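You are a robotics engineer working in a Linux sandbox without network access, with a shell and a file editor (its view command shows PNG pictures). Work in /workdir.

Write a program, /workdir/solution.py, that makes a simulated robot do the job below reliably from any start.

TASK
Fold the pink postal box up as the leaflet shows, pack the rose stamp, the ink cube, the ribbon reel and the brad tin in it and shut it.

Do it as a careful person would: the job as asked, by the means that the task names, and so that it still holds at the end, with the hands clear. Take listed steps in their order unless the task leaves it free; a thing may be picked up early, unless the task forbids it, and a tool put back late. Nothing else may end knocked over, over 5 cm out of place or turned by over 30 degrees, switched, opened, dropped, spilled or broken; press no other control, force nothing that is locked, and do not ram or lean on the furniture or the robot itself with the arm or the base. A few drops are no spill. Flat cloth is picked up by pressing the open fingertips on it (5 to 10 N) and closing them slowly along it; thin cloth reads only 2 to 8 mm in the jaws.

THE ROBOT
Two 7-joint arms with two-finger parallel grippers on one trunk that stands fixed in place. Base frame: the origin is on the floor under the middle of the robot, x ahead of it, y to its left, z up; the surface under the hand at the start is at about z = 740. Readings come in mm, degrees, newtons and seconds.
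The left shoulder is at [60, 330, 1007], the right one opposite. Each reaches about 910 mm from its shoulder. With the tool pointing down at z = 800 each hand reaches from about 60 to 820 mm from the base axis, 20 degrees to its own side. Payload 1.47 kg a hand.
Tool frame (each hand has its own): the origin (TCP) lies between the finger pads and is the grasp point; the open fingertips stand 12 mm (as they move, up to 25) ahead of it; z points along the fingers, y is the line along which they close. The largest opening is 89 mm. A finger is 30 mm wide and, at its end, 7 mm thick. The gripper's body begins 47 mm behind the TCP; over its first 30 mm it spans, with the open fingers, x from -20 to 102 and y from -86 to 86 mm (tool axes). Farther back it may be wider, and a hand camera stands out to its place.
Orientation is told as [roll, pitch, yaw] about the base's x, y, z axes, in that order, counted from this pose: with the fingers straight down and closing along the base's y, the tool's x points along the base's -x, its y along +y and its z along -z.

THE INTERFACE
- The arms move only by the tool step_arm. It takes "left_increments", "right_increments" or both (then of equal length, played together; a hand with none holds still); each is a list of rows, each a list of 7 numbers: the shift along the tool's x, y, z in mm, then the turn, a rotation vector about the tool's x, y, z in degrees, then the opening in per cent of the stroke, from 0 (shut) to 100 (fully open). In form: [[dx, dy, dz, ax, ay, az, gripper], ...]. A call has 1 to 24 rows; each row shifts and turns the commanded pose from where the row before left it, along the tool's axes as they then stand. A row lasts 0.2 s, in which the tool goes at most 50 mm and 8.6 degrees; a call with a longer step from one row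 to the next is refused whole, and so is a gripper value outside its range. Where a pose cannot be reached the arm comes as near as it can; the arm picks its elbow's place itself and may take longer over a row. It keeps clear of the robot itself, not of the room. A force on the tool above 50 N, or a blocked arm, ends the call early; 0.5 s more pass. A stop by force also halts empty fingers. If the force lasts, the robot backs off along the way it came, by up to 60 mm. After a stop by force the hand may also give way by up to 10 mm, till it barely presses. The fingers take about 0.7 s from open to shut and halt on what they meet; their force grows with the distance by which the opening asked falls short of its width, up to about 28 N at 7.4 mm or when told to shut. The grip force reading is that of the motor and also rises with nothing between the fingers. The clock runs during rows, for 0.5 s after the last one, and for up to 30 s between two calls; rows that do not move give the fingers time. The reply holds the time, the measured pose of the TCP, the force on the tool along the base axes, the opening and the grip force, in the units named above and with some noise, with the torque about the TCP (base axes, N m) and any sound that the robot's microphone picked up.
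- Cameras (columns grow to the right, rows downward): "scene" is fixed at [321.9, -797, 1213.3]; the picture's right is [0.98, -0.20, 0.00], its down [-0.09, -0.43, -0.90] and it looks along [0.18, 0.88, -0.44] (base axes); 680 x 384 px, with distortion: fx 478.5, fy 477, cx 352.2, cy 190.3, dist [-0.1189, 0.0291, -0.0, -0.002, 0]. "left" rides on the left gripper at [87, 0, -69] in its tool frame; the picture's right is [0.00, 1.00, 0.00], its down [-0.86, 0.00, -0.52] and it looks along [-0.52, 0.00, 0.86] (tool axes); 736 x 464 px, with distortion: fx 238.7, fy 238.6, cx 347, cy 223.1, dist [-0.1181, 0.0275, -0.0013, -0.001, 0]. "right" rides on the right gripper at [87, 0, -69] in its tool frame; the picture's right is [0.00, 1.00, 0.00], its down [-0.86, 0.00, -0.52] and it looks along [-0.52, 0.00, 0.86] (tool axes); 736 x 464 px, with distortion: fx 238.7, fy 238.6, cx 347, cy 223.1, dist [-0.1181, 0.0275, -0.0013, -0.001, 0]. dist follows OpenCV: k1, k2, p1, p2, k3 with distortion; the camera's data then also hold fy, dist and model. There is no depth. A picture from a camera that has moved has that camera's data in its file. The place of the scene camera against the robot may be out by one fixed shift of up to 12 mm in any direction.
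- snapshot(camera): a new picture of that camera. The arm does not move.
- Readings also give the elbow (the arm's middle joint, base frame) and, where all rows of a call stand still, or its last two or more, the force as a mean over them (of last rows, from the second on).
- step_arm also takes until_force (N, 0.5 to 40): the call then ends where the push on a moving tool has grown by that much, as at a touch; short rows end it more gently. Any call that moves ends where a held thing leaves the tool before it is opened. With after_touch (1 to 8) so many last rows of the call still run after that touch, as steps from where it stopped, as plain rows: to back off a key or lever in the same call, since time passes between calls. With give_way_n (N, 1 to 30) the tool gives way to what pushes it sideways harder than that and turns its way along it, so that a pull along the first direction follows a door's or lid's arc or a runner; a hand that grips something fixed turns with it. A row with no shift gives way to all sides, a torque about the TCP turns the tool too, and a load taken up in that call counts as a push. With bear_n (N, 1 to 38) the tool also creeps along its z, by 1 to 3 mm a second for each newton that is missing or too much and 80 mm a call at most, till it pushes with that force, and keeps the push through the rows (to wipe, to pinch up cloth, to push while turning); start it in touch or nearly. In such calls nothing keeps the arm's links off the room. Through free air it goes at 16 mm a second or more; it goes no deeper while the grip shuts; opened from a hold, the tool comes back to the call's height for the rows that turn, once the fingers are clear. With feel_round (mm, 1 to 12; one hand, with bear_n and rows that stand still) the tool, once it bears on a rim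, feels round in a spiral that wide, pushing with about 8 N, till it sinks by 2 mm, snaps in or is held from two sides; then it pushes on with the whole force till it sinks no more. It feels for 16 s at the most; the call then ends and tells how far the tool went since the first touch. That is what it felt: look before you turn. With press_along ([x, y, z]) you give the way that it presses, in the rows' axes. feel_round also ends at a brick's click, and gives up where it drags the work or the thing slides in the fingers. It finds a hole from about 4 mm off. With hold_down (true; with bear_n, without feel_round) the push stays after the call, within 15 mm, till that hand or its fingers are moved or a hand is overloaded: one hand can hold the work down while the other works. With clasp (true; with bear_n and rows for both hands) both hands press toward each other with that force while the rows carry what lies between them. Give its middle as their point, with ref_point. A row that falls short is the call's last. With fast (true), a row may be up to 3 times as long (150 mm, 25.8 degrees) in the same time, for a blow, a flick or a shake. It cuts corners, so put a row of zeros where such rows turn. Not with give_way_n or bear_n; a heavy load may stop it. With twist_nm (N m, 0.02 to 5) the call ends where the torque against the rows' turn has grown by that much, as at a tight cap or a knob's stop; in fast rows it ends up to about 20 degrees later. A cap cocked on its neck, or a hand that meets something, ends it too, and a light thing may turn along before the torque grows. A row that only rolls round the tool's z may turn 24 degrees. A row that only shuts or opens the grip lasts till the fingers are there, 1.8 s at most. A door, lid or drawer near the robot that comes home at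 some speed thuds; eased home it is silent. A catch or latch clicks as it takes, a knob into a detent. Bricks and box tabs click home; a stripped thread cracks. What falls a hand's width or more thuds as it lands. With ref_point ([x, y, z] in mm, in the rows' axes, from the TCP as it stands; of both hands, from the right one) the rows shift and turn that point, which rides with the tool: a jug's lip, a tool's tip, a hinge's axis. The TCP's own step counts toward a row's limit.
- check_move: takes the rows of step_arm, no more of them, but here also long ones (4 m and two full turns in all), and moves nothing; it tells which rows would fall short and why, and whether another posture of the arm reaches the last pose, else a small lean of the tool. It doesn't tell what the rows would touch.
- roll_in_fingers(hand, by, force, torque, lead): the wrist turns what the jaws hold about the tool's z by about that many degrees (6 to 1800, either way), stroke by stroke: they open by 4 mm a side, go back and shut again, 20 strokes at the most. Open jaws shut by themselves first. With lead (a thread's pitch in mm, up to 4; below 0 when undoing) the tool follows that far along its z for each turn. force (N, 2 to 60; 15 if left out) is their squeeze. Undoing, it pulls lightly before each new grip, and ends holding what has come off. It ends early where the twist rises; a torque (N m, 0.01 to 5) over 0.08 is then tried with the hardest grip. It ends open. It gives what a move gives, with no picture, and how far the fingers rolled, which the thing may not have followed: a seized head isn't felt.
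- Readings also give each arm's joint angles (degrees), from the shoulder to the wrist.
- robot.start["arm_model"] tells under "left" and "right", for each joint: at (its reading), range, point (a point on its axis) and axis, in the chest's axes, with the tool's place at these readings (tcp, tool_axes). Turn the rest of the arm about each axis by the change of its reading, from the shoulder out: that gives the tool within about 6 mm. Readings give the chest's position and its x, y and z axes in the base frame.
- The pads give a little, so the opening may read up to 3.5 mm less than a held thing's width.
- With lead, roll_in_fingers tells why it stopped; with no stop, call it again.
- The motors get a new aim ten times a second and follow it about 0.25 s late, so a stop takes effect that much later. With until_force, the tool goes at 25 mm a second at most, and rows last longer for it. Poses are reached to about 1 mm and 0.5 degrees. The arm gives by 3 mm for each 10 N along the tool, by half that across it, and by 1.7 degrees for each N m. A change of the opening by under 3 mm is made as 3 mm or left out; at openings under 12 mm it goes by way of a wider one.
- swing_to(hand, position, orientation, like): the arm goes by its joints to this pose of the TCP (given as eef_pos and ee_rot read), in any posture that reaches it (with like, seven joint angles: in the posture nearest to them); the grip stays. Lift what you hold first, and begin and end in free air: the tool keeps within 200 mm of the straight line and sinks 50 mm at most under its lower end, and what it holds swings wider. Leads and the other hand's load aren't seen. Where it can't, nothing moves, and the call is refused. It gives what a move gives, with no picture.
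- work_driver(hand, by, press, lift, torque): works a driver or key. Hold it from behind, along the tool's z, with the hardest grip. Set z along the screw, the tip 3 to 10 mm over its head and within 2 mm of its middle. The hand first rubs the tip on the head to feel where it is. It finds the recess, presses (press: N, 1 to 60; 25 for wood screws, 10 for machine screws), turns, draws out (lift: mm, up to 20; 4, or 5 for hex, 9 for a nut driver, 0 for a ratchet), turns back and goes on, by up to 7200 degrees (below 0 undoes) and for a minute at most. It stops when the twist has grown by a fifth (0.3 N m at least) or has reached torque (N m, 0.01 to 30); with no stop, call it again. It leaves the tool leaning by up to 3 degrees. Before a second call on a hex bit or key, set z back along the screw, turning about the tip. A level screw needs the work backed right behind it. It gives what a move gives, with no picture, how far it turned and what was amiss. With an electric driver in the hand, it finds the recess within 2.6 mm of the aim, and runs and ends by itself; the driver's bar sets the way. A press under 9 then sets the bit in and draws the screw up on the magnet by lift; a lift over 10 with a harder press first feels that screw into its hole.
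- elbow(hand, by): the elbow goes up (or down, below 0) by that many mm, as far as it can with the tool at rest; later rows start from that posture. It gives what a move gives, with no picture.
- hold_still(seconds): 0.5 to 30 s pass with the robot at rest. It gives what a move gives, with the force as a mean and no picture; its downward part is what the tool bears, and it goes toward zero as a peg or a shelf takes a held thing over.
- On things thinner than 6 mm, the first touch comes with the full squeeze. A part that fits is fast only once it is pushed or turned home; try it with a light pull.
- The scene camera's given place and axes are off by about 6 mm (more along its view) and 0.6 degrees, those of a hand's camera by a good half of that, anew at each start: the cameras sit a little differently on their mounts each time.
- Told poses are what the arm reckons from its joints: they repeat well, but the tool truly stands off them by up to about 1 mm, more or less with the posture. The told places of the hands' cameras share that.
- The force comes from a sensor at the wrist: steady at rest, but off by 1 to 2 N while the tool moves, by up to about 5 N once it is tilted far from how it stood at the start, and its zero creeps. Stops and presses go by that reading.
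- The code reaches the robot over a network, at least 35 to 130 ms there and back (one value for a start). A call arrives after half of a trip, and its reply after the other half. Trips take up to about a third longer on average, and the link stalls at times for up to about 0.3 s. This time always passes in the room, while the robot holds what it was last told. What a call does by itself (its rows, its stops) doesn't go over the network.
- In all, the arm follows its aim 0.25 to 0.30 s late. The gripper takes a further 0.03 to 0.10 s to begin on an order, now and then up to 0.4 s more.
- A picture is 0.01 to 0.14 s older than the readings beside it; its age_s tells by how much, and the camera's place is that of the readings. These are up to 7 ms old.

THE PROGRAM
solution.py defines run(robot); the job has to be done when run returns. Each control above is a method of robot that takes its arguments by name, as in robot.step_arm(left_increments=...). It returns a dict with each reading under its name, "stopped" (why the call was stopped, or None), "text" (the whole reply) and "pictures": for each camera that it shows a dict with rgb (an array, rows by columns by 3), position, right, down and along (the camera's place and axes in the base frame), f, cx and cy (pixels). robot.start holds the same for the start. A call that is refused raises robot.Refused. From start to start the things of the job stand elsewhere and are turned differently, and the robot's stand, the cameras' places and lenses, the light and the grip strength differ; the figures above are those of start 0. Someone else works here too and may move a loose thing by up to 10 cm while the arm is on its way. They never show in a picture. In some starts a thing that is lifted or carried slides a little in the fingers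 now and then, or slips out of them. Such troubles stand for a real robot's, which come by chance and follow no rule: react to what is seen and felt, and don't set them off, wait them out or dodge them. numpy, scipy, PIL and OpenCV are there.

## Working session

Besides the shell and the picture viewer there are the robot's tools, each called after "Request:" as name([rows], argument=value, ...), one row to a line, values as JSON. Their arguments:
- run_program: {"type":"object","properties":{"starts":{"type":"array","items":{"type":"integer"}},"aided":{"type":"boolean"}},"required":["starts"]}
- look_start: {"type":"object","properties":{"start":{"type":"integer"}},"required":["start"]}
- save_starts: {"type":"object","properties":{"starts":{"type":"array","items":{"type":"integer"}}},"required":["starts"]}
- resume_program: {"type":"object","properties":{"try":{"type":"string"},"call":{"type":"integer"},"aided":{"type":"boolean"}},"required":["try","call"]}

Start 0 reads:
t: 0.0
left_eef_pos: [453.8, 213.8, 1066.6]
left_ee_rot: [0.0, 0.0, 0.1]
left_wrist_force: [0.0, 0.0, 0.0]
left_moment: [0.0, 0.0, 0.0]
left_grip_width: 88.7
left_finger_force: 0.0
left_joint angles: [66.8, -19.0, -42.6, 114.2, -12.9, 80.3, -152.0]
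left_elbow: [69.1, 397.9, 1297.1]
right_eef_pos: [439.5, -144.9, 1046.1]
right_ee_rot: [0.0, 0.0, 0.0]
right_wrist_force: [0.0, 0.0, 0.0]
right_moment: [0.0, 0.0, 0.0]
right_grip_width: 88.7
right_finger_force: 0.0
right_joint angles: [83.3, -18.4, -49.8, 115.3, -14.3, 77.2, -141.7]
right_elbow: [93.0, -394.2, 1295.9]
chest position: [-0.1, -0.1, 1006.9]
chest axes: [[1.0, 0.0004, 0.0], [-0.0004, 1.0, 0.0], [0.0, 0.0, 1.0]]
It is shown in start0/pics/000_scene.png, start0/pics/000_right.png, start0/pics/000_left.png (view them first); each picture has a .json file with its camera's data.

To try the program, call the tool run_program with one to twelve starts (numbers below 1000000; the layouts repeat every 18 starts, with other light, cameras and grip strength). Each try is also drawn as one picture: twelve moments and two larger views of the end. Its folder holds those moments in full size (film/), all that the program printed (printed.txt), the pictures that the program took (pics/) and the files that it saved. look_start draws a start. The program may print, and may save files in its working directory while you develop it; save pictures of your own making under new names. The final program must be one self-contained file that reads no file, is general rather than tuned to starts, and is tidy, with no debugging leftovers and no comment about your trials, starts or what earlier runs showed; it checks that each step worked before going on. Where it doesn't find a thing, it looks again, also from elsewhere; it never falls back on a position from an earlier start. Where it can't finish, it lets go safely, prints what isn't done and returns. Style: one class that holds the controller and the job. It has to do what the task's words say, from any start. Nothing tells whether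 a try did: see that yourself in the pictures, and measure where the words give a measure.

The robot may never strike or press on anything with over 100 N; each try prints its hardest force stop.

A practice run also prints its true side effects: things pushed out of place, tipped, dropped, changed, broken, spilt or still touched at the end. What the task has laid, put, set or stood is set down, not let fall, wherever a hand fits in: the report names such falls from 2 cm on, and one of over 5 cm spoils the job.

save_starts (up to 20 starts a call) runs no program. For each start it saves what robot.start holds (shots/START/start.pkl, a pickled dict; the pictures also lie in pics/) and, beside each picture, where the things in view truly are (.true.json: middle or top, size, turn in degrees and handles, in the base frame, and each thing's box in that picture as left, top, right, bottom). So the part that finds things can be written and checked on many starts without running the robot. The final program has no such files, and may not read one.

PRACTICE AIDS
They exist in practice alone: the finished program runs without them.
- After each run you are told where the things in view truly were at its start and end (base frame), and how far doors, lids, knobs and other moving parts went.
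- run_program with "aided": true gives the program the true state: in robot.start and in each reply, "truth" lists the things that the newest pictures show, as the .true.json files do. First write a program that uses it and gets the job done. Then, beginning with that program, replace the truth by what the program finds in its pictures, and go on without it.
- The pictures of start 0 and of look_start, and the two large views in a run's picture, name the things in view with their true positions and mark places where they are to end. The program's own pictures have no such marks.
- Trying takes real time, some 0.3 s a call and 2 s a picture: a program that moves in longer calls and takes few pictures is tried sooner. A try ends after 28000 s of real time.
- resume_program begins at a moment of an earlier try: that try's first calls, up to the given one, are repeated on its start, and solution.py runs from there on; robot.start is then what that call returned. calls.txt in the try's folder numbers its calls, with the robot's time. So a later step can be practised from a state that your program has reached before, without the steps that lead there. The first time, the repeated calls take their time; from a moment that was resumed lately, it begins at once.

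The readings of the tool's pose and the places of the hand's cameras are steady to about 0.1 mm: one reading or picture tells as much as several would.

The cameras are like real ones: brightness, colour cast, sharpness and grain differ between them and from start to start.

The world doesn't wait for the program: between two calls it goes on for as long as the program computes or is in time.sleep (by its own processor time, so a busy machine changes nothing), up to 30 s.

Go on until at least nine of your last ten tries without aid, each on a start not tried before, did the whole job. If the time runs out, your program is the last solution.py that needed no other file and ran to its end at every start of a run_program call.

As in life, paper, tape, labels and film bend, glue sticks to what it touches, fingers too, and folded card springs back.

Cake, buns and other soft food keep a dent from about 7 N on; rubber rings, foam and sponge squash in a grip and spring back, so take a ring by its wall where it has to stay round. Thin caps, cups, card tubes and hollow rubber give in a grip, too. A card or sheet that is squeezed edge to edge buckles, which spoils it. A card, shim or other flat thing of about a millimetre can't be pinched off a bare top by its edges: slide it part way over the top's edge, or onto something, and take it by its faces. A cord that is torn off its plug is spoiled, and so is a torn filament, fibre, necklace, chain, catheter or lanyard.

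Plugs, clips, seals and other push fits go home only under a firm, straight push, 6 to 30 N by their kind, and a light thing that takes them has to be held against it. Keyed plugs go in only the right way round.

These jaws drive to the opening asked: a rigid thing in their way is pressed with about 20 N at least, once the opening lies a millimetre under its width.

```bash
cd /workdir; ls -laR . | head -50; cat start0/pics/*.json; nproc; free -g; python3 -c "import cv2, scipy, numpy; print(cv2.__version__, scipy.__version__, numpy.__version__)"
```

```text
.:
total 16
drwxr-xr-x  4 agent agent 4096 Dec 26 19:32 .
drwxr-xr-x 22 root  root  4096 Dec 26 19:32 ..
drwxr-xr-x  2 agent agent 4096 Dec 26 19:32 pics
drwxr-xr-x  3 agent agent 4096 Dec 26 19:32 start0

./pics:
total 8
drwxr-xr-x 2 agent agent 4096 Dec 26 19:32 .
drwxr-xr-x 4 agent agent 4096 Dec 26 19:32 ..

./start0:
total 12
drwxr-xr-x 3 agent agent 4096 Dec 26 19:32 .
drwxr-xr-x 4 agent agent 4096 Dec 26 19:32 ..
drwxr-xr-x 2 agent agent 4096 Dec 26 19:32 pics

./start0/pics:
total 1384
drwxr-xr-x 2 agent agent   4096 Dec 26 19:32 .
drwxr-xr-x 3 agent agent   4096 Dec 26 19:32 ..
-rw-r--r-- 1 agent agent    270 Jan  1  1970 000_left.json
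-rw-r--r-- 1 agent agent 516701 Jan  1  1970 000_left.png
-rw-r--r-- 1 agent agent    271 Jan  1  1970 000_right.json
-rw-r--r-- 1 agent agent 498211 Jan  1  1970 000_right.png
-rw-r--r-- 1 agent agent    272 Jan  1  1970 000_scene.json
-rw-r--r-- 1 agent agent 373740 Jan  1  1970 000_scene.png
{"position": [366.8, 214.1, 1136.4], "right": [-0.0012, 1.0, -0.0], "down": [0.8566, 0.0011, 0.5158], "along": [0.5158, 0.0006, -0.8566], "f": 238.7, "cx": 347.0, "cy": 223.1, "fy": 238.6, "dist": [-0.1181, 0.0275, -0.0013, -0.001, 0], "model": "radial", "age_s": 0.043}{"position": [352.5, -144.9, 1114.7], "right": [-0.0003, 1.0, 0.0003], "down": [0.8566, 0.0001, 0.516], "along": [0.516, 0.0004, -0.8566], "f": 238.7, "cx": 347.0, "cy": 223.1, "fy": 238.6, "dist": [-0.1181, 0.0275, -0.0013, -0.001, 0], "model": "radial", "age_s": 0.042}{"position": [321.9, -797.0, 1213.3], "right": [0.979, -0.2038, 0.0], "down": [-0.0904, -0.4344, -0.8962], "along": [0.1827, 0.8773, -0.4437], "f": 478.5, "cx": 352.2, "cy": 190.3, "fy": 477.0, "dist": [-0.1189, 0.0291, -0.0, -0.002, 0], "model": "radial", "age_s": 0.097}2
               total        used        free      shared  buff/cache   available
Mem:               3           0           3           0           0           3
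Swap:              0           0           0
4.12.0 1.16.1 2.3.5
```

View /workdir/start0/pics/000_scene.png

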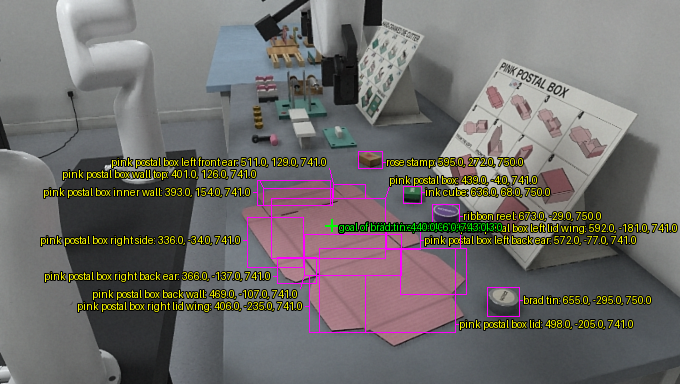

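View /workdir/start0/pics/000_right.png

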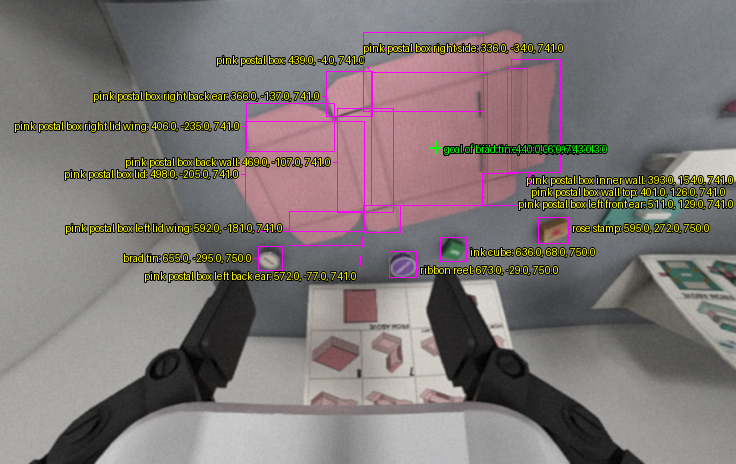

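View /workdir/start0/pics/000_left.png

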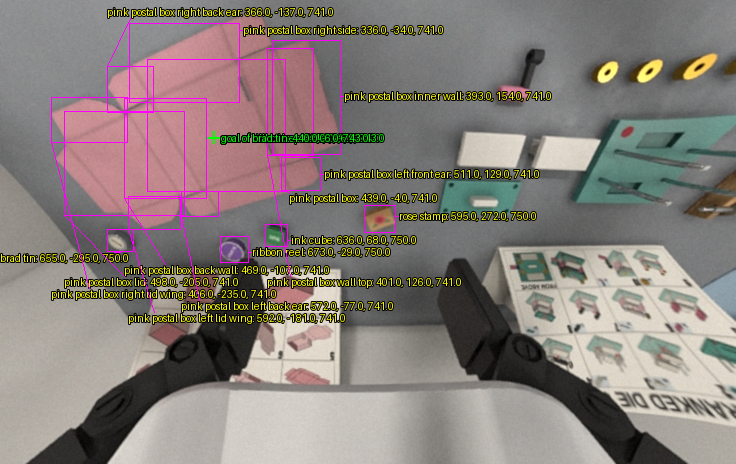

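Request:
save_starts(starts=[0,1,2,3,4,5,6,7,8,9,10,11,12,13,14,15,16,17])

```text
shots/0: start.pkl, pics/000_scene.true.json, pics/000_right.true.json, pics/000_left.true.json
shots/1: start.pkl, pics/000_scene.true.json, pics/000_right.true.json, pics/000_left.true.json
shots/2: start.pkl, pics/000_scene.true.json, pics/000_right.true.json, pics/000_left.true.json
shots/3: start.pkl, pics/000_scene.true.json, pics/000_right.true.json, pics/000_left.true.json
shots/4: start.pkl, pics/000_scene.true.json, pics/000_right.true.json, pics/000_left.true.json
shots/5: start.pkl, pics/000_scene.true.json, pics/000_right.true.json, pics/000_left.true.json
shots/6: start.pkl, pics/000_scene.true.json, pics/000_right.true.json, pics/000_left.true.json
shots/7: start.pkl, pics/000_scene.true.json, pics/000_right.true.json, pics/000_left.true.json
shots/8: start.pkl, pics/000_scene.true.json, pics/000_right.true.json, pics/000_left.true.json
shots/9: start.pkl, pics/000_scene.true.json, pics/000_right.true.json, pics/000_left.true.json
shots/10: start.pkl, pics/000_scene.true.json, pics/000_right.true.json, pics/000_left.true.json
shots/11: start.pkl, pics/000_scene.true.json, pics/000_right.true.json, pics/000_left.true.json
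shots/12: start.pkl, pics/000_scene.true.json, pics/000_right.true.json, pics/000_left.true.json
shots/13: start.pkl, pics/000_scene.true.json, pics/000_right.true.json, pics/000_left.true.json
shots/14: start.pkl, pics/000_scene.true.json, pics/000_right.true.json, pics/000_left.true.json
shots/15: start.pkl, pics/000_scene.true.json, pics/000_right.true.json, pics/000_left.true.json
shots/16: start.pkl, pics/000_scene.true.json, pics/000_right.true.json, pics/000_left.true.json
shots/17: start.pkl, pics/000_scene.true.json, pics/000_right.true.json, pics/000_left.true.json
```

```bash
cd /workdir; ls -R shots/0; python3 -c "
import json
for c in ['scene','right','left']:
    d=json.load(open(f'shots/0/pics/000_{c}.true.json'))
    print(c,type(d))
    for t in (d if isinstance(d,list) else d.get('things',d)):
        print(t)
"; python3 -c "
import pickle
d=pickle.load(open('shots/0/start.pkl','rb'))
for k,v in d.items():
    if k=='pictures':
        for c,p in v.items(): print(c,{a:(b if a!='rgb' else b.shape) for a,b in p.items()})
    else: print(k,':',v)
"
```

```text
shots/0:
pics
start.pkl

shots/0/pics:
000_left.json
000_left.png
000_left.true.json
000_right.json
000_right.png
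000_right.true.json
000_scene.json
000_scene.png
000_scene.true.json
scene <class 'dict'>
{'name': 'pink postal box', 'centre': [439.0, -4.0, 741.0], 'size': [163.0, 163.0, 3.0], 'yaw': -164.0, 'tilt': 0, 'foot_top_z': [740.0, 743.0], 'box': [271, 198, 385, 258]}
{'name': 'rose stamp', 'centre': [595.0, 272.0, 750.0], 'size': [50.0, 36.0, 21.0], 'yaw': 115.0, 'tilt': 0, 'foot_top_z': [740.0, 761.0], 'box': [358, 151, 382, 168]}
{'name': 'pink postal box inside', 'top': [440.0, -6.0, 743.0], 'size': [136.0, 126.0], 'yaw': -164.0}
{'name': 'ink cube', 'centre': [636.0, 68.0, 750.0], 'size': [35.0, 35.0, 21.0], 'yaw': -111.0, 'tilt': 0, 'foot_top_z': [740.0, 761.0], 'box': [403, 186, 421, 203]}
{'name': 'ribbon reel', 'centre': [673.0, -29.0, 750.0], 'size': [50.0, 50.0, 20.0], 'yaw': 141.0, 'tilt': 0, 'foot_top_z': [740.0, 760.0], 'box': [432, 204, 459, 226]}
{'name': 'brad tin', 'centre': [655.0, -295.0, 750.0], 'size': [44.0, 44.0, 20.0], 'yaw': -135.0, 'tilt': 0, 'foot_top_z': [740.0, 760.0], 'box': [487, 287, 519, 316]}
{'name': 'pink postal box back wall', 'centre': [469.0, -107.0, 741.0], 'moves': 'turns', 'axis': [-0.96, -0.28, 0.0], 'pivot': [462.0, -83.0, 741.0], 'now': -0.0, 'shut_open': [90.0, 0.0], 'box': [304, 234, 401, 275]}
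{'name': 'pink postal box right back ear', 'centre': [366.0, -137.0, 741.0], 'handles': [[377.0, -157.0, 741.0]], 'moves': 'turns', 'axis': [-0.96, -0.28, 0.0], 'pivot': [358.0, -110.0, 741.0], 'now': 0.0, 'shut_open': [90.0, 0.0], 'box': [277, 257, 316, 283]}
{'name': 'pink postal box lid', 'centre': [498.0, -205.0, 741.0], 'moves': 'turns', 'axis': [-0.96, -0.28, 0.0], 'pivot': [476.0, -132.0, 741.0], 'now': 0.0, 'shut_open': [90.0, 0.0], 'box': [319, 248, 455, 332]}
{'name': 'pink postal box right lid wing', 'centre': [406.0, -235.0, 741.0], 'handles': [[395.0, -251.0, 741.0]], 'moves': 'turns', 'axis': [-0.28, 0.96, 0.0], 'pivot': [424.0, -227.0, 741.0], 'now': 0.0, 'shut_open': [90.0, 0.0], 'box': [309, 275, 365, 332]}
{'name': 'pink postal box inner wall', 'centre': [393.0, 154.0, 741.0], 'handles': [[388.0, 170.0, 741.0]], 'moves': 'turns', 'axis': [0.96, 0.28, 0.0], 'pivot': [400.0, 129.0, 741.0], 'now': -0.0, 'shut_open': [90.0, 0.0], 'box': [257, 180, 330, 205]}
{'name': 'pink postal box left back ear', 'centre': [572.0, -77.0, 741.0], 'handles': [[568.0, -101.0, 741.0]], 'moves': 'turns', 'axis': [-0.96, -0.28, 0.0], 'pivot': [564.0, -49.0, 741.0], 'now': 0.0, 'shut_open': [90.0, 0.0], 'box': [386, 227, 420, 249]}
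{'name': 'pink postal box right side', 'centre': [336.0, -34.0, 741.0], 'moves': 'turns', 'axis': [-0.28, 0.96, 0.0], 'pivot': [361.0, -27.0, 741.0], 'now': -0.0, 'shut_open': [90.0, 0.0], 'box': [247, 217, 303, 267]}
{'name': 'pink postal box wall top', 'centre': [401.0, 126.0, 741.0], 'moves': 'turns', 'axis': [0.96, 0.28, 0.0], 'pivot': [402.0, 123.0, 741.0], 'now': -0.0, 'shut_open': [90.0, 0.0], 'box': [263, 188, 332, 205]}
{'name': 'pink postal box left front ear', 'centre': [511.0, 129.0, 741.0], 'handles': [[495.0, 148.0, 741.0]], 'moves': 'turns', 'axis': [0.96, 0.28, 0.0], 'pivot': [520.0, 101.0, 741.0], 'now': -0.0, 'shut_open': [90.0, 0.0], 'box': [333, 184, 365, 198]}
{'name': 'pink postal box left lid wing', 'centre': [592.0, -181.0, 741.0], 'handles': [[610.0, -188.0, 741.0]], 'moves': 'turns', 'axis': [0.28, -0.96, 0.0], 'pivot': [572.0, -184.0, 741.0], 'now': 0.0, 'shut_open': [90.0, 0.0], 'box': [400, 248, 466, 294]}
right <class 'dict'>
{'name': 'pink postal box', 'centre': [439.0, -4.0, 741.0], 'size': [163.0, 163.0, 3.0], 'yaw': -164.0, 'tilt': 0, 'foot_top_z': [740.0, 743.0], 'box': [371, 72, 487, 205]}
{'name': 'rose stamp', 'centre': [595.0, 272.0, 750.0], 'size': [50.0, 36.0, 21.0], 'yaw': 115.0, 'tilt': 0, 'foot_top_z': [740.0, 761.0], 'box': [538, 217, 568, 243]}
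{'name': 'pink postal box inside', 'top': [440.0, -6.0, 743.0], 'size': [136.0, 126.0], 'yaw': -164.0}
{'name': 'ink cube', 'centre': [636.0, 68.0, 750.0], 'size': [35.0, 35.0, 21.0], 'yaw': -111.0, 'tilt': 0, 'foot_top_z': [740.0, 761.0], 'box': [440, 237, 466, 261]}
{'name': 'ribbon reel', 'centre': [673.0, -29.0, 750.0], 'size': [50.0, 50.0, 20.0], 'yaw': 141.0, 'tilt': 0, 'foot_top_z': [740.0, 760.0], 'box': [389, 251, 416, 277]}
{'name': 'brad tin', 'centre': [655.0, -295.0, 750.0], 'size': [44.0, 44.0, 20.0], 'yaw': -135.0, 'tilt': 0, 'foot_top_z': [740.0, 760.0], 'box': [258, 246, 282, 270]}
{'name': 'pink postal box back wall', 'centre': [469.0, -107.0, 741.0], 'moves': 'turns', 'axis': [-0.96, -0.28, 0.0], 'pivot': [462.0, -83.0, 741.0], 'now': -0.0, 'shut_open': [90.0, 0.0], 'box': [337, 108, 393, 212]}
{'name': 'pink postal box right back ear', 'centre': [366.0, -137.0, 741.0], 'handles': [[377.0, -157.0, 741.0]], 'moves': 'turns', 'axis': [-0.96, -0.28, 0.0], 'pivot': [358.0, -110.0, 741.0], 'now': 0.0, 'shut_open': [90.0, 0.0], 'box': [326, 71, 372, 116]}
{'name': 'pink postal box lid', 'centre': [498.0, -205.0, 741.0], 'moves': 'turns', 'axis': [-0.96, -0.28, 0.0], 'pivot': [476.0, -132.0, 741.0], 'now': 0.0, 'shut_open': [90.0, 0.0], 'box': [245, 121, 364, 231]}
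{'name': 'pink postal box right lid wing', 'centre': [406.0, -235.0, 741.0], 'handles': [[395.0, -251.0, 741.0]], 'moves': 'turns', 'axis': [-0.28, 0.96, 0.0], 'pivot': [424.0, -227.0, 741.0], 'now': 0.0, 'shut_open': [90.0, 0.0], 'box': [246, 103, 334, 151]}
{'name': 'pink postal box inner wall', 'centre': [393.0, 154.0, 741.0], 'handles': [[388.0, 170.0, 741.0]], 'moves': 'turns', 'axis': [0.96, 0.28, 0.0], 'pivot': [400.0, 129.0, 741.0], 'now': -0.0, 'shut_open': [90.0, 0.0], 'box': [511, 59, 560, 172]}
{'name': 'pink postal box left back ear', 'centre': [572.0, -77.0, 741.0], 'handles': [[568.0, -101.0, 741.0]], 'moves': 'turns', 'axis': [-0.96, -0.28, 0.0], 'pivot': [564.0, -49.0, 741.0], 'now': 0.0, 'shut_open': [90.0, 0.0], 'box': [363, 205, 400, 232]}
{'name': 'pink postal box right side', 'centre': [336.0, -34.0, 741.0], 'moves': 'turns', 'axis': [-0.28, 0.96, 0.0], 'pivot': [361.0, -27.0, 741.0], 'now': -0.0, 'shut_open': [90.0, 0.0], 'box': [363, 32, 483, 111]}
{'name': 'pink postal box wall top', 'centre': [401.0, 126.0, 741.0], 'moves': 'turns', 'axis': [0.96, 0.28, 0.0], 'pivot': [402.0, 123.0, 741.0], 'now': -0.0, 'shut_open': [90.0, 0.0], 'box': [507, 68, 527, 172]}
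{'name': 'pink postal box left front ear', 'centre': [511.0, 129.0, 741.0], 'handles': [[495.0, 148.0, 741.0]], 'moves': 'turns', 'axis': [0.96, 0.28, 0.0], 'pivot': [520.0, 101.0, 741.0], 'now': -0.0, 'shut_open': [90.0, 0.0], 'box': [482, 173, 517, 205]}
{'name': 'pink postal box left lid wing', 'centre': [592.0, -181.0, 741.0], 'handles': [[610.0, -188.0, 741.0]], 'moves': 'turns', 'axis': [0.28, -0.96, 0.0], 'pivot': [572.0, -184.0, 741.0], 'now': 0.0, 'shut_open': [90.0, 0.0], 'box': [289, 211, 361, 245]}
left <class 'dict'>
{'name': 'pink postal box', 'centre': [439.0, -4.0, 741.0], 'size': [163.0, 163.0, 3.0], 'yaw': -164.0, 'tilt': 0, 'foot_top_z': [740.0, 743.0], 'box': [147, 59, 285, 191]}
{'name': 'rose stamp', 'centre': [595.0, 272.0, 750.0], 'size': [50.0, 36.0, 21.0], 'yaw': 115.0, 'tilt': 0, 'foot_top_z': [740.0, 761.0], 'box': [364, 205, 395, 232]}
{'name': 'pink postal box inside', 'top': [440.0, -6.0, 743.0], 'size': [136.0, 126.0], 'yaw': -164.0}
{'name': 'ink cube', 'centre': [636.0, 68.0, 750.0], 'size': [35.0, 35.0, 21.0], 'yaw': -111.0, 'tilt': 0, 'foot_top_z': [740.0, 761.0], 'box': [265, 224, 287, 246]}
{'name': 'ribbon reel', 'centre': [673.0, -29.0, 750.0], 'size': [50.0, 50.0, 20.0], 'yaw': 141.0, 'tilt': 0, 'foot_top_z': [740.0, 760.0], 'box': [220, 236, 248, 262]}
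{'name': 'brad tin', 'centre': [655.0, -295.0, 750.0], 'size': [44.0, 44.0, 20.0], 'yaw': -135.0, 'tilt': 0, 'foot_top_z': [740.0, 760.0], 'box': [107, 229, 133, 251]}
{'name': 'pink postal box back wall', 'centre': [469.0, -107.0, 741.0], 'moves': 'turns', 'axis': [-0.96, -0.28, 0.0], 'pivot': [462.0, -83.0, 741.0], 'now': -0.0, 'shut_open': [90.0, 0.0], 'box': [124, 98, 206, 198]}
{'name': 'pink postal box right back ear', 'centre': [366.0, -137.0, 741.0], 'handles': [[377.0, -157.0, 741.0]], 'moves': 'turns', 'axis': [-0.96, -0.28, 0.0], 'pivot': [358.0, -110.0, 741.0], 'now': 0.0, 'shut_open': [90.0, 0.0], 'box': [107, 66, 153, 112]}
{'name': 'pink postal box lid', 'centre': [498.0, -205.0, 741.0], 'moves': 'turns', 'axis': [-0.96, -0.28, 0.0], 'pivot': [476.0, -132.0, 741.0], 'now': 0.0, 'shut_open': [90.0, 0.0], 'box': [64, 111, 184, 215]}
{'name': 'pink postal box right lid wing', 'centre': [406.0, -235.0, 741.0], 'handles': [[395.0, -251.0, 741.0]], 'moves': 'turns', 'axis': [-0.28, 0.96, 0.0], 'pivot': [424.0, -227.0, 741.0], 'now': 0.0, 'shut_open': [90.0, 0.0], 'box': [51, 97, 127, 142]}
{'name': 'pink postal box inner wall', 'centre': [393.0, 154.0, 741.0], 'handles': [[388.0, 170.0, 741.0]], 'moves': 'turns', 'axis': [0.96, 0.28, 0.0], 'pivot': [400.0, 129.0, 741.0], 'now': -0.0, 'shut_open': [90.0, 0.0], 'box': [272, 40, 340, 154]}
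{'name': 'pink postal box left back ear', 'centre': [572.0, -77.0, 741.0], 'handles': [[568.0, -101.0, 741.0]], 'moves': 'turns', 'axis': [-0.96, -0.28, 0.0], 'pivot': [564.0, -49.0, 741.0], 'now': 0.0, 'shut_open': [90.0, 0.0], 'box': [181, 191, 218, 216]}
{'name': 'pink postal box right side', 'centre': [336.0, -34.0, 741.0], 'moves': 'turns', 'axis': [-0.28, 0.96, 0.0], 'pivot': [361.0, -27.0, 741.0], 'now': -0.0, 'shut_open': [90.0, 0.0], 'box': [129, 23, 239, 102]}
{'name': 'pink postal box wall top', 'centre': [401.0, 126.0, 741.0], 'moves': 'turns', 'axis': [0.96, 0.28, 0.0], 'pivot': [402.0, 123.0, 741.0], 'now': -0.0, 'shut_open': [90.0, 0.0], 'box': [267, 48, 313, 155]}
{'name': 'pink postal box left front ear', 'centre': [511.0, 129.0, 741.0], 'handles': [[495.0, 148.0, 741.0]], 'moves': 'turns', 'axis': [0.96, 0.28, 0.0], 'pivot': [520.0, 101.0, 741.0], 'now': -0.0, 'shut_open': [90.0, 0.0], 'box': [281, 157, 320, 190]}
{'name': 'pink postal box left lid wing', 'centre': [592.0, -181.0, 741.0], 'handles': [[610.0, -188.0, 741.0]], 'moves': 'turns', 'axis': [0.28, -0.96, 0.0], 'pivot': [572.0, -184.0, 741.0], 'now': 0.0, 'shut_open': [90.0, 0.0], 'box': [128, 196, 180, 229]}
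stopped : None
text : t: 0.0
left_eef_pos: [453.8, 213.8, 1066.6]
left_ee_rot: [0.0, 0.0, 0.1]
left_wrist_force: [0.0, 0.0, 0.0]
left_moment: [0.0, 0.0, 0.0]
left_grip_width: 88.7
left_finger_force: 0.0
left_joint angles: [66.8, -19.0, -42.6, 114.2, -12.9, 80.3, -152.0]
left_elbow: [69.1, 397.9, 1297.1]
right_eef_pos: [439.5, -144.9, 1046.1]
right_ee_rot: [0.0, 0.0, 0.0]
right_wrist_force: [0.0, 0.0, 0.0]
right_moment: [0.0, 0.0, 0.0]
right_grip_width: 88.7
right_finger_force: 0.0
right_joint angles: [83.3, -18.4, -49.8, 115.3, -14.3, 77.2, -141.7]
right_elbow: [93.0, -394.2, 1295.9]
chest position: [-0.1, -0.1, 1006.9]
chest axes: [[1.0, 0.0004, 0.0], [-0.0004, 1.0, 0.0], [0.0, 0.0, 1.0]]
t : 0.0
left_eef_pos : [453.8, 213.8, 1066.6]
left_ee_rot : [0.0, 0.0, 0.1]
left_wrist_force : [0.0, 0.0, 0.0]
left_moment : [0.0, 0.0, 0.0]
left_grip_width : 88.7
left_finger_force : 0.0
left_joint angles : [66.8, -19.0, -42.6, 114.2, -12.9, 80.3, -152.0]
left_elbow : [69.1, 397.9, 1297.1]
right_eef_pos : [439.5, -144.9, 1046.1]
right_ee_rot : [0.0, 0.0, 0.0]
right_wrist_force : [0.0, 0.0, 0.0]
right_moment : [0.0, 0.0, 0.0]
right_grip_width : 88.7
right_finger_force : 0.0
right_joint angles : [83.3, -18.4, -49.8, 115.3, -14.3, 77.2, -141.7]
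right_elbow : [93.0, -394.2, 1295.9]
chest position : [-0.1, -0.1, 1006.9]
chest axes : [[1.0, 0.0004, 0.0], [-0.0004, 1.0, 0.0], [0.0, 0.0, 1.0]]
scene {'position': array([ 321.9, -797. , 1213.3]), 'right': array([ 0.979 , -0.2038,  0.    ]), 'down': array([-0.0904, -0.4344, -0.8962]), 'along': array([ 0.1827,  0.8773, -0.4437]), 'f': 478.5, 'cx': 352.2, 'cy': 190.3, 'fy': 477.0, 'dist': array([-0.1189,  0.0291, -0.    , -0.002 ,  0.    ]), 'model': 'radial', 'age_s': 0.097, 'rgb': (384, 680, 3)}
right {'position': array([ 352.5, -144.9, 1114.7]), 'right': array([-3.e-04,  1.e+00,  3.e-04]), 'down': array([8.566e-01, 1.000e-04, 5.160e-01]), 'along': array([ 5.160e-01,  4.000e-04, -8.566e-01]), 'f': 238.7, 'cx': 347.0, 'cy': 223.1, 'fy': 238.6, 'dist': array([-0.1181,  0.0275, -0.0013, -0.001 ,  0.    ]), 'model': 'radial', 'age_s': 0.042, 'rgb': (464, 736, 3)}
left {'position': array([ 366.8,  214.1, 1136.4]), 'right': array([-0.0012,  1.    , -0.    ]), 'down': array([0.8566, 0.0011, 0.5158]), 'along': array([ 5.158e-01,  6.000e-04, -8.566e-01]), 'f': 238.7, 'cx': 347.0, 'cy': 223.1, 'fy': 238.6, 'dist': array([-0.1181,  0.0275, -0.0013, -0.001 ,  0.    ]), 'model': 'radial', 'age_s': 0.043, 'rgb': (464, 736, 3)}
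arm_model : {'left': {'at': [66.79, -19.04, -42.62, 114.17, -12.94, 80.34, -151.99], 'range': [[-175.0, 175.0], [-116.0, 118.0], [-175.0, 175.0], [-3.0, 181.0], [-175.0, 175.0], [-95.0, 178.0], [-175.0, 175.0]], 'point': [[60.0, 330.0, 0.0], [60.0, 330.0, 0.0], [22.3, 417.8, 277.0], [69.4, 398.3, 289.6], [386.9, 249.3, 306.5], [386.9, 249.3, 306.5], [454.0, 213.6, 209.4]], 'axis': [[0.0, 0.0, -1.0], [0.9191, 0.3941, 0.0], [0.1286, -0.2998, -0.9453], [0.424, 0.8783, -0.2209], [-0.8705, 0.4625, 0.1681], [0.4691, 0.8831, -0.0002], [0.0004, 0.0, 1.0]], 'slides': [False, False, False, False, False, False, False], 'tcp': [453.9, 213.6, 59.6], 'tool_axes': [[-1.0, -0.0006, 0.0004], [-0.0006, 1.0, 0.0], [-0.0004, 0.0, -1.0]]}, 'right': {'at': [83.33, -18.35, -49.79, 115.3, -14.25, 77.19, -141.75], 'range': [[-175.0, 175.0], [-116.0, 118.0], [-175.0, 175.0], [-3.0, 181.0], [-175.0, 175.0], [-95.0, 178.0], [-175.0, 175.0]], 'point': [[60.0, -330.0, 0.0], [60.0, -330.0, 0.0], [49.3, -421.6, 278.1], [92.8, -394.3, 288.8], [380.0, -192.2, 286.0], [380.0, -192.2, 286.0], [439.7, -145.2, 189.0]], 'axis': [[0.0, 0.0, 1.0], [-0.9932, 0.1162, 0.0], [-0.0366, -0.3127, 0.9492], [-0.5571, 0.7949, 0.2404], [0.7657, 0.6037, -0.2219], [-0.6191, 0.7853, 0.0003], [-0.0003, 0.0002, -1.0]], 'slides': [False, False, False, False, False, False, False], 'tcp': [439.6, -145.1, 39.2], 'tool_axes': [[-1.0, 0.0001, 0.0003], [0.0001, 1.0, 0.0002], [-0.0003, 0.0002, -1.0]]}}
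```

```bash
cd /workdir; python3 -c "
import json,pickle
for s in range(18):
    seen={}
    for c in ['scene','right','left']:
        d=json.load(open(f'shots/{s}/pics/000_{c}.true.json'))
        if s==0 and c=='scene': print({k:(v if k!='things' else None) for k,v in d.items()})
        for t in d['things']:
            seen[t['name']]=t
    st=pickle.load(open(f'shots/{s}/start.pkl','rb'))
    print('---',s, st['left_eef_pos'],st['right_eef_pos'], st['chest position'], st['pictures']['scene']['position'])
    for n,t in seen.items():
        if 'size' in t: print('  ',n,t.get('centre',t.get('top')),t['size'],t['yaw'])
    print('   ',[n.replace('pink postal box ','') for n,t in seen.items() if 'size' not in t])
"
python3 -c "
import cv2,numpy as np
for k in range(2):
    ims=[cv2.imread(f'/workdir/shots/{s}/pics/000_scene.png') for s in range(9*k,9*k+9)]
    ims=[cv2.resize(i,(680,384)) for i in ims]
    cv2.imwrite(f'/workdir/pics/scenes{k}.png',np.vstack([np.hstack(ims[3*r:3*r+3]) for r in range(3)]))
"
```

```text
{'time_s': 0.0, 'things': None}
--- 0 [453.8, 213.8, 1066.6] [439.5, -144.9, 1046.1] [-0.1, -0.1, 1006.9] [ 321.9 -797.  1213.3]
   pink postal box [439.0, -4.0, 741.0] [163.0, 163.0, 3.0] -164.0
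   rose stamp [595.0, 272.0, 750.0] [50.0, 36.0, 21.0] 115.0
   pink postal box inside [440.0, -6.0, 743.0] [136.0, 126.0] -164.0
   ink cube [636.0, 68.0, 750.0] [35.0, 35.0, 21.0] -111.0
   ribbon reel [673.0, -29.0, 750.0] [50.0, 50.0, 20.0] 141.0
   brad tin [655.0, -295.0, 750.0] [44.0, 44.0, 20.0] -135.0
    ['back wall', 'right back ear', 'lid', 'right lid wing', 'inner wall', 'left back ear', 'right side', 'wall top', 'left front ear', 'left lid wing']
--- 1 [434.4, 159.8, 1042.4] [418.3, -197.8, 1073.5] [0.1, 0.1, 1007.2] [ 259.  -774.2 1236.2]
   pink postal box [442.0, 17.0, 741.0] [163.0, 163.0, 3.0] -179.0
   rose stamp [641.0, 232.0, 750.0] [50.0, 36.0, 21.0] -138.0
   pink postal box inside [442.0, 16.0, 743.0] [136.0, 126.0] -179.0
   ink cube [660.0, 6.0, 750.0] [35.0, 35.0, 21.0] 48.0
   ribbon reel [619.0, -164.0, 750.0] [50.0, 50.0, 20.0] 63.0
   brad tin [712.0, -252.0, 750.0] [44.0, 44.0, 20.0] -145.0
    ['wall top', 'inner wall', 'front wall', 'right front ear', 'left front ear', 'lid', 'right lid wing', 'lid flap', 'right side', 'back wall']
--- 2 [439.8, 145.9, 1068.5] [418.3, -198.0, 1039.7] [0.0, 0.1, 1006.9] [ 336.2  729.5 1177.9]
   pink postal box [513.0, 88.0, 741.0] [163.0, 163.0, 3.0] 131.0
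   rose stamp [665.0, -80.0, 750.0] [50.0, 36.0, 21.0] -15.0
   pink postal box inside [511.0, 87.0, 743.0] [136.0, 126.0] 131.0
   ink cube [741.0, -27.0, 750.0] [35.0, 35.0, 21.0] 69.0
   ribbon reel [673.0, -290.0, 750.0] [50.0, 50.0, 20.0] 68.0
   brad tin [750.0, -93.0, 750.0] [44.0, 44.0, 20.0] -173.0
    ['left lid wing', 'right side', 'left back ear', 'right back ear', 'lid flap', 'lid', 'right front ear', 'back wall', 'front wall', 'wall top']
--- 3 [522.3, 92.7, 1023.4] [423.6, -252.8, 1060.7] [-0.1, 0.1, 1007.0] [  61.1 -696.8 1144.6]
   pink postal box [470.0, -68.0, 741.0] [163.0, 163.0, 3.0] 4.0
   rose stamp [642.0, 53.0, 750.0] [50.0, 36.0, 21.0] -157.0
   pink postal box inside [470.0, -66.0, 743.0] [136.0, 126.0] 4.0
   ink cube [654.0, -149.0, 750.0] [35.0, 35.0, 21.0] 173.0
   ribbon reel [643.0, -89.0, 750.0] [50.0, 50.0, 20.0] 174.0
   brad tin [644.0, -270.0, 750.0] [44.0, 44.0, 20.0] -132.0
    ['right lid wing', 'right back ear', 'back wall', 'lid', 'inner wall', 'right side', 'lid flap', 'wall top', 'left lid wing', 'left front ear']
--- 4 [428.9, 173.6, 1033.4] [436.7, -153.2, 1039.4] [-0.0, 0.0, 1007.0] [ 113.4 -656.5 1131.7]
   pink postal box [445.0, 161.0, 741.0] [163.0, 163.0, 3.0] 151.0
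   rose stamp [710.0, 222.0, 750.0] [50.0, 36.0, 21.0] 168.0
   pink postal box inside [444.0, 159.0, 743.0] [136.0, 126.0] 151.0
   ink cube [644.0, 19.0, 750.0] [35.0, 35.0, 21.0] 100.0
   ribbon reel [652.0, -92.0, 750.0] [50.0, 50.0, 20.0] 57.0
   brad tin [558.0, -233.0, 750.0] [44.0, 44.0, 20.0] 47.0
    ['right side', 'left lid wing', 'front wall', 'back wall', 'left side', 'wall top', 'right front ear', 'right back ear', 'lid flap', 'inner wall']
--- 5 [432.4, 165.0, 1068.9] [512.0, -335.3, 1038.1] [-0.2, 0.0, 1007.1] [ -23.4  940.1 1107.6]
   pink postal box [452.0, 7.0, 741.0] [163.0, 163.0, 3.0] -178.0
   rose stamp [657.0, 87.0, 750.0] [50.0, 36.0, 21.0] -90.0
   pink postal box inside [453.0, 6.0, 743.0] [136.0, 126.0] -178.0
   ink cube [667.0, -120.0, 750.0] [35.0, 35.0, 21.0] -166.0
   ribbon reel [646.0, -192.0, 750.0] [50.0, 50.0, 20.0] -149.0
   brad tin [603.0, -330.0, 750.0] [44.0, 44.0, 20.0] -7.0
   feed table [454.0, 330.0, 765.0] [96.0, 50.0, 51.0] -90.0
    ['lid flap', 'inner wall', 'wall top', 'left lid wing', 'lid', 'front wall', 'right front ear', 'left front ear', 'right lid wing']
--- 6 [431.6, 166.6, 1048.7] [424.6, -185.3, 1051.8] [-0.0, 0.0, 1007.2] [ 226.9  699.8 1195.1]
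   pink postal box [559.0, 60.0, 741.0] [163.0, 163.0, 3.0] 167.0
   rose stamp [716.0, 297.0, 750.0] [50.0, 36.0, 21.0] 18.0
   pink postal box inside [558.0, 59.0, 743.0] [136.0, 126.0] 167.0
   ink cube [723.0, -28.0, 750.0] [35.0, 35.0, 21.0] 26.0
   ribbon reel [717.0, -172.0, 750.0] [50.0, 50.0, 20.0] 57.0
   brad tin [700.0, -253.0, 750.0] [44.0, 44.0, 20.0] 4.0
    ['right front ear', 'right lid wing', 'right side', 'lid flap', 'lid', 'front wall', 'wall top', 'right back ear', 'inner wall', 'back wall']
--- 7 [453.1, 94.3, 977.3] [541.8, -274.5, 992.5] [-0.1, 0.1, 1007.0] [  73.8 -728.1 1216. ]
   pink postal box [455.0, -61.0, 741.0] [163.0, 163.0, 3.0] 173.0
   rose stamp [624.0, 265.0, 750.0] [50.0, 36.0, 21.0] -88.0
   pink postal box inside [455.0, -63.0, 743.0] [136.0, 126.0] 173.0
   ink cube [641.0, -43.0, 750.0] [35.0, 35.0, 21.0] 121.0
   ribbon reel [600.0, -285.0, 750.0] [50.0, 50.0, 20.0] -162.0
   brad tin [622.0, -149.0, 750.0] [44.0, 44.0, 20.0] 172.0
    ['inner wall', 'wall top', 'front wall', 'left lid wing', 'right front ear', 'left back ear', 'left front ear', 'lid', 'back wall', 'right side']
--- 8 [426.5, 179.9, 1043.9] [437.9, -150.8, 1067.7] [-0.0, 0.1, 1007.2] [ -24.4 1028.9 1264.9]
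   pink postal box [407.0, 77.0, 741.0] [163.0, 163.0, 3.0] -162.0
   rose stamp [565.0, 226.0, 750.0] [50.0, 36.0, 21.0] -55.0
   pink postal box inside [407.0, 75.0, 743.0] [136.0, 126.0] -162.0
   ink cube [624.0, 56.0, 750.0] [35.0, 35.0, 21.0] 77.0
   ribbon reel [647.0, -196.0, 750.0] [50.0, 50.0, 20.0] 86.0
   brad tin [637.0, -276.0, 750.0] [44.0, 44.0, 20.0] -112.0
    ['front wall', 'left front ear', 'wall top', 'inner wall', 'left side', 'lid', 'right lid wing', 'lid flap', 'right front ear', 'back wall']
--- 9 [384.1, 75.4, 1054.6] [394.9, -241.9, 1083.1] [0.2, -0.0, 1007.1] [ -71.7 -793.4 1235.9]
   pink postal box [536.0, -225.0, 741.0] [163.0, 163.0, 3.0] 162.0
   rose stamp [497.0, 16.0, 750.0] [50.0, 36.0, 21.0] -9.0
   pink postal box inside [535.0, -227.0, 743.0] [136.0, 126.0] 162.0
   ink cube [700.0, 32.0, 750.0] [35.0, 35.0, 21.0] 23.0
   ribbon reel [712.0, -56.0, 750.0] [50.0, 50.0, 20.0] 144.0
   brad tin [767.0, -320.0, 750.0] [44.0, 44.0, 20.0] 82.0
    ['right back ear', 'right side', 'right front ear', 'back wall', 'right lid wing', 'lid', 'inner wall', 'front wall', 'wall top', 'left back ear']
--- 10 [450.8, 104.4, 1051.8] [574.0, -320.5, 1015.6] [-0.1, 0.0, 1007.1] [ 334.9  705.5 1134.9]
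   pink postal box [385.0, -8.0, 741.0] [163.0, 163.0, 3.0] 162.0
   rose stamp [630.0, 85.0, 750.0] [50.0, 36.0, 21.0] 173.0
   pink postal box inside [385.0, -9.0, 743.0] [136.0, 126.0] 162.0
   ink cube [618.0, 10.0, 750.0] [35.0, 35.0, 21.0] 97.0
   ribbon reel [620.0, -51.0, 750.0] [50.0, 50.0, 20.0] -3.0
   brad tin [607.0, -281.0, 750.0] [44.0, 44.0, 20.0] -19.0
    ['wall top', 'front wall', 'inner wall', 'left front ear', 'left lid wing', 'right front ear', 'left side', 'left back ear', 'right side', 'back wall']
--- 11 [411.1, 212.6, 1044.3] [418.7, -196.7, 1073.6] [0.1, 0.0, 1006.9] [ 116.4 -716.8 1048.3]
   pink postal box [495.0, 111.0, 741.0] [163.0, 163.0, 3.0] 161.0
   rose stamp [694.0, 225.0, 750.0] [50.0, 36.0, 21.0] 69.0
   pink postal box inside [495.0, 110.0, 743.0] [136.0, 126.0] 161.0
   ink cube [672.0, 132.0, 750.0] [35.0, 35.0, 21.0] -109.0
   ribbon reel [656.0, -81.0, 750.0] [50.0, 50.0, 20.0] -6.0
   brad tin [582.0, -296.0, 750.0] [44.0, 44.0, 20.0] -64.0
   feed table [504.0, 430.0, 765.0] [96.0, 50.0, 51.0] -90.0
    ['right front ear', 'right side', 'front wall', 'wall top', 'lid flap', 'inner wall', 'right back ear', 'lid', 'left lid wing']
--- 12 [435.7, 155.8, 1000.9] [390.3, -249.0, 1063.2] [-0.0, 0.1, 1007.1] [ 274.4 -823.6 1231.8]
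   pink postal box [409.0, -51.0, 741.0] [163.0, 163.0, 3.0] -178.0
   rose stamp [629.0, 90.0, 750.0] [50.0, 36.0, 21.0] 20.0
   pink postal box inside [409.0, -53.0, 743.0] [136.0, 126.0] -178.0
   ink cube [644.0, 155.0, 750.0] [35.0, 35.0, 21.0] 17.0
   ribbon reel [630.0, -99.0, 750.0] [50.0, 50.0, 20.0] 58.0
   brad tin [632.0, -298.0, 750.0] [44.0, 44.0, 20.0] 8.0
   feed table [454.0, 330.0, 765.0] [96.0, 50.0, 51.0] -90.0
   crank [349.0, 365.0, 750.0] [70.0, 20.0, 50.0] 0.0
    ['inner wall', 'wall top', 'front wall', 'left front ear', 'right front ear', 'lid', 'right lid wing', 'back wall']
--- 13 [447.0, 120.3, 1049.7] [494.4, -314.9, 975.8] [-0.0, 0.0, 1007.1] [  82.8  997.8 1270.9]
   pink postal box [378.0, 16.0, 741.0] [163.0, 163.0, 3.0] 165.0
   rose stamp [567.0, 213.0, 750.0] [50.0, 36.0, 21.0] -48.0
   pink postal box inside [378.0, 14.0, 743.0] [136.0, 126.0] 165.0
   ink cube [574.0, -80.0, 750.0] [35.0, 35.0, 21.0] -49.0
   ribbon reel [499.0, -181.0, 750.0] [50.0, 50.0, 20.0] 108.0
   brad tin [517.0, -307.0, 750.0] [44.0, 44.0, 20.0] 70.0
    ['left lid wing', 'lid flap', 'left back ear', 'front wall', 'wall top', 'inner wall', 'left front ear', 'lid', 'left side', 'right front ear']
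--- 14 [384.1, 74.6, 1081.4] [393.5, -243.9, 1056.2] [0.1, -0.0, 1006.9] [ 122.  -944.5 1071. ]
   pink postal box [409.0, -170.0, 741.0] [163.0, 163.0, 3.0] 174.0
   rose stamp [608.0, 122.0, 750.0] [50.0, 36.0, 21.0] -33.0
   pink postal box inside [409.0, -171.0, 743.0] [136.0, 126.0] 174.0
   ink cube [568.0, 57.0, 750.0] [35.0, 35.0, 21.0] 0.0
   ribbon reel [586.0, -186.0, 750.0] [50.0, 50.0, 20.0] -23.0
   brad tin [593.0, -383.0, 750.0] [44.0, 44.0, 20.0] 88.0
    ['back wall', 'right back ear', 'left back ear', 'right side', 'lid', 'left side', 'inner wall', 'right lid wing', 'left lid wing', 'wall top']
--- 15 [457.8, 69.0, 1028.4] [475.9, -375.1, 1048.6] [-0.1, -0.1, 1007.0] [ -67.4 -801.  1068.3]
   pink postal box [400.0, 9.0, 741.0] [163.0, 163.0, 3.0] -178.0
   rose stamp [636.0, -147.0, 750.0] [50.0, 36.0, 21.0] -5.0
   pink postal box inside [400.0, 7.0, 743.0] [136.0, 126.0] -178.0
   ink cube [584.0, 6.0, 750.0] [35.0, 35.0, 21.0] 98.0
   ribbon reel [597.0, -264.0, 750.0] [50.0, 50.0, 20.0] 55.0
   brad tin [643.0, -401.0, 750.0] [44.0, 44.0, 20.0] -150.0
    ['left front ear', 'left side', 'front wall', 'wall top', 'inner wall', 'lid flap', 'left back ear', 'right front ear', 'back wall', 'right side']
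--- 16 [387.9, 54.5, 1081.6] [452.8, -282.9, 977.4] [0.0, 0.1, 1006.9] [  81.5  571.7 1049.3]
   pink postal box [466.0, -192.0, 741.0] [163.0, 163.0, 3.0] -157.0
   rose stamp [656.0, 136.0, 750.0] [50.0, 36.0, 21.0] 93.0
   pink postal box inside [467.0, -194.0, 743.0] [136.0, 126.0] -157.0
   ink cube [639.0, -13.0, 750.0] [35.0, 35.0, 21.0] 67.0
   ribbon reel [631.0, -81.0, 750.0] [50.0, 50.0, 20.0] -80.0
   brad tin [651.0, -287.0, 750.0] [44.0, 44.0, 20.0] -55.0
    ['back wall', 'right back ear', 'right side', 'lid', 'right lid wing', 'left back ear', 'left side', 'front wall', 'right front ear', 'left lid wing']
--- 17 [370.2, 128.2, 1078.8] [446.8, -246.4, 1061.4] [-0.2, -0.1, 1007.0] [ 275.  -839.1 1191.3]
   pink postal box [414.0, 24.0, 741.0] [163.0, 163.0, 3.0] -171.0
   rose stamp [601.0, -68.0, 750.0] [50.0, 36.0, 21.0] 28.0
   pink postal box inside [415.0, 23.0, 743.0] [136.0, 126.0] -171.0
   ink cube [623.0, 87.0, 750.0] [35.0, 35.0, 21.0] 8.0
   ribbon reel [641.0, -158.0, 750.0] [50.0, 50.0, 20.0] 55.0
   brad tin [613.0, -347.0, 750.0] [44.0, 44.0, 20.0] 116.0
    ['lid flap', 'lid', 'right lid wing', 'front wall', 'wall top', 'inner wall', 'left lid wing', 'right front ear', 'back wall', 'left front ear']
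```

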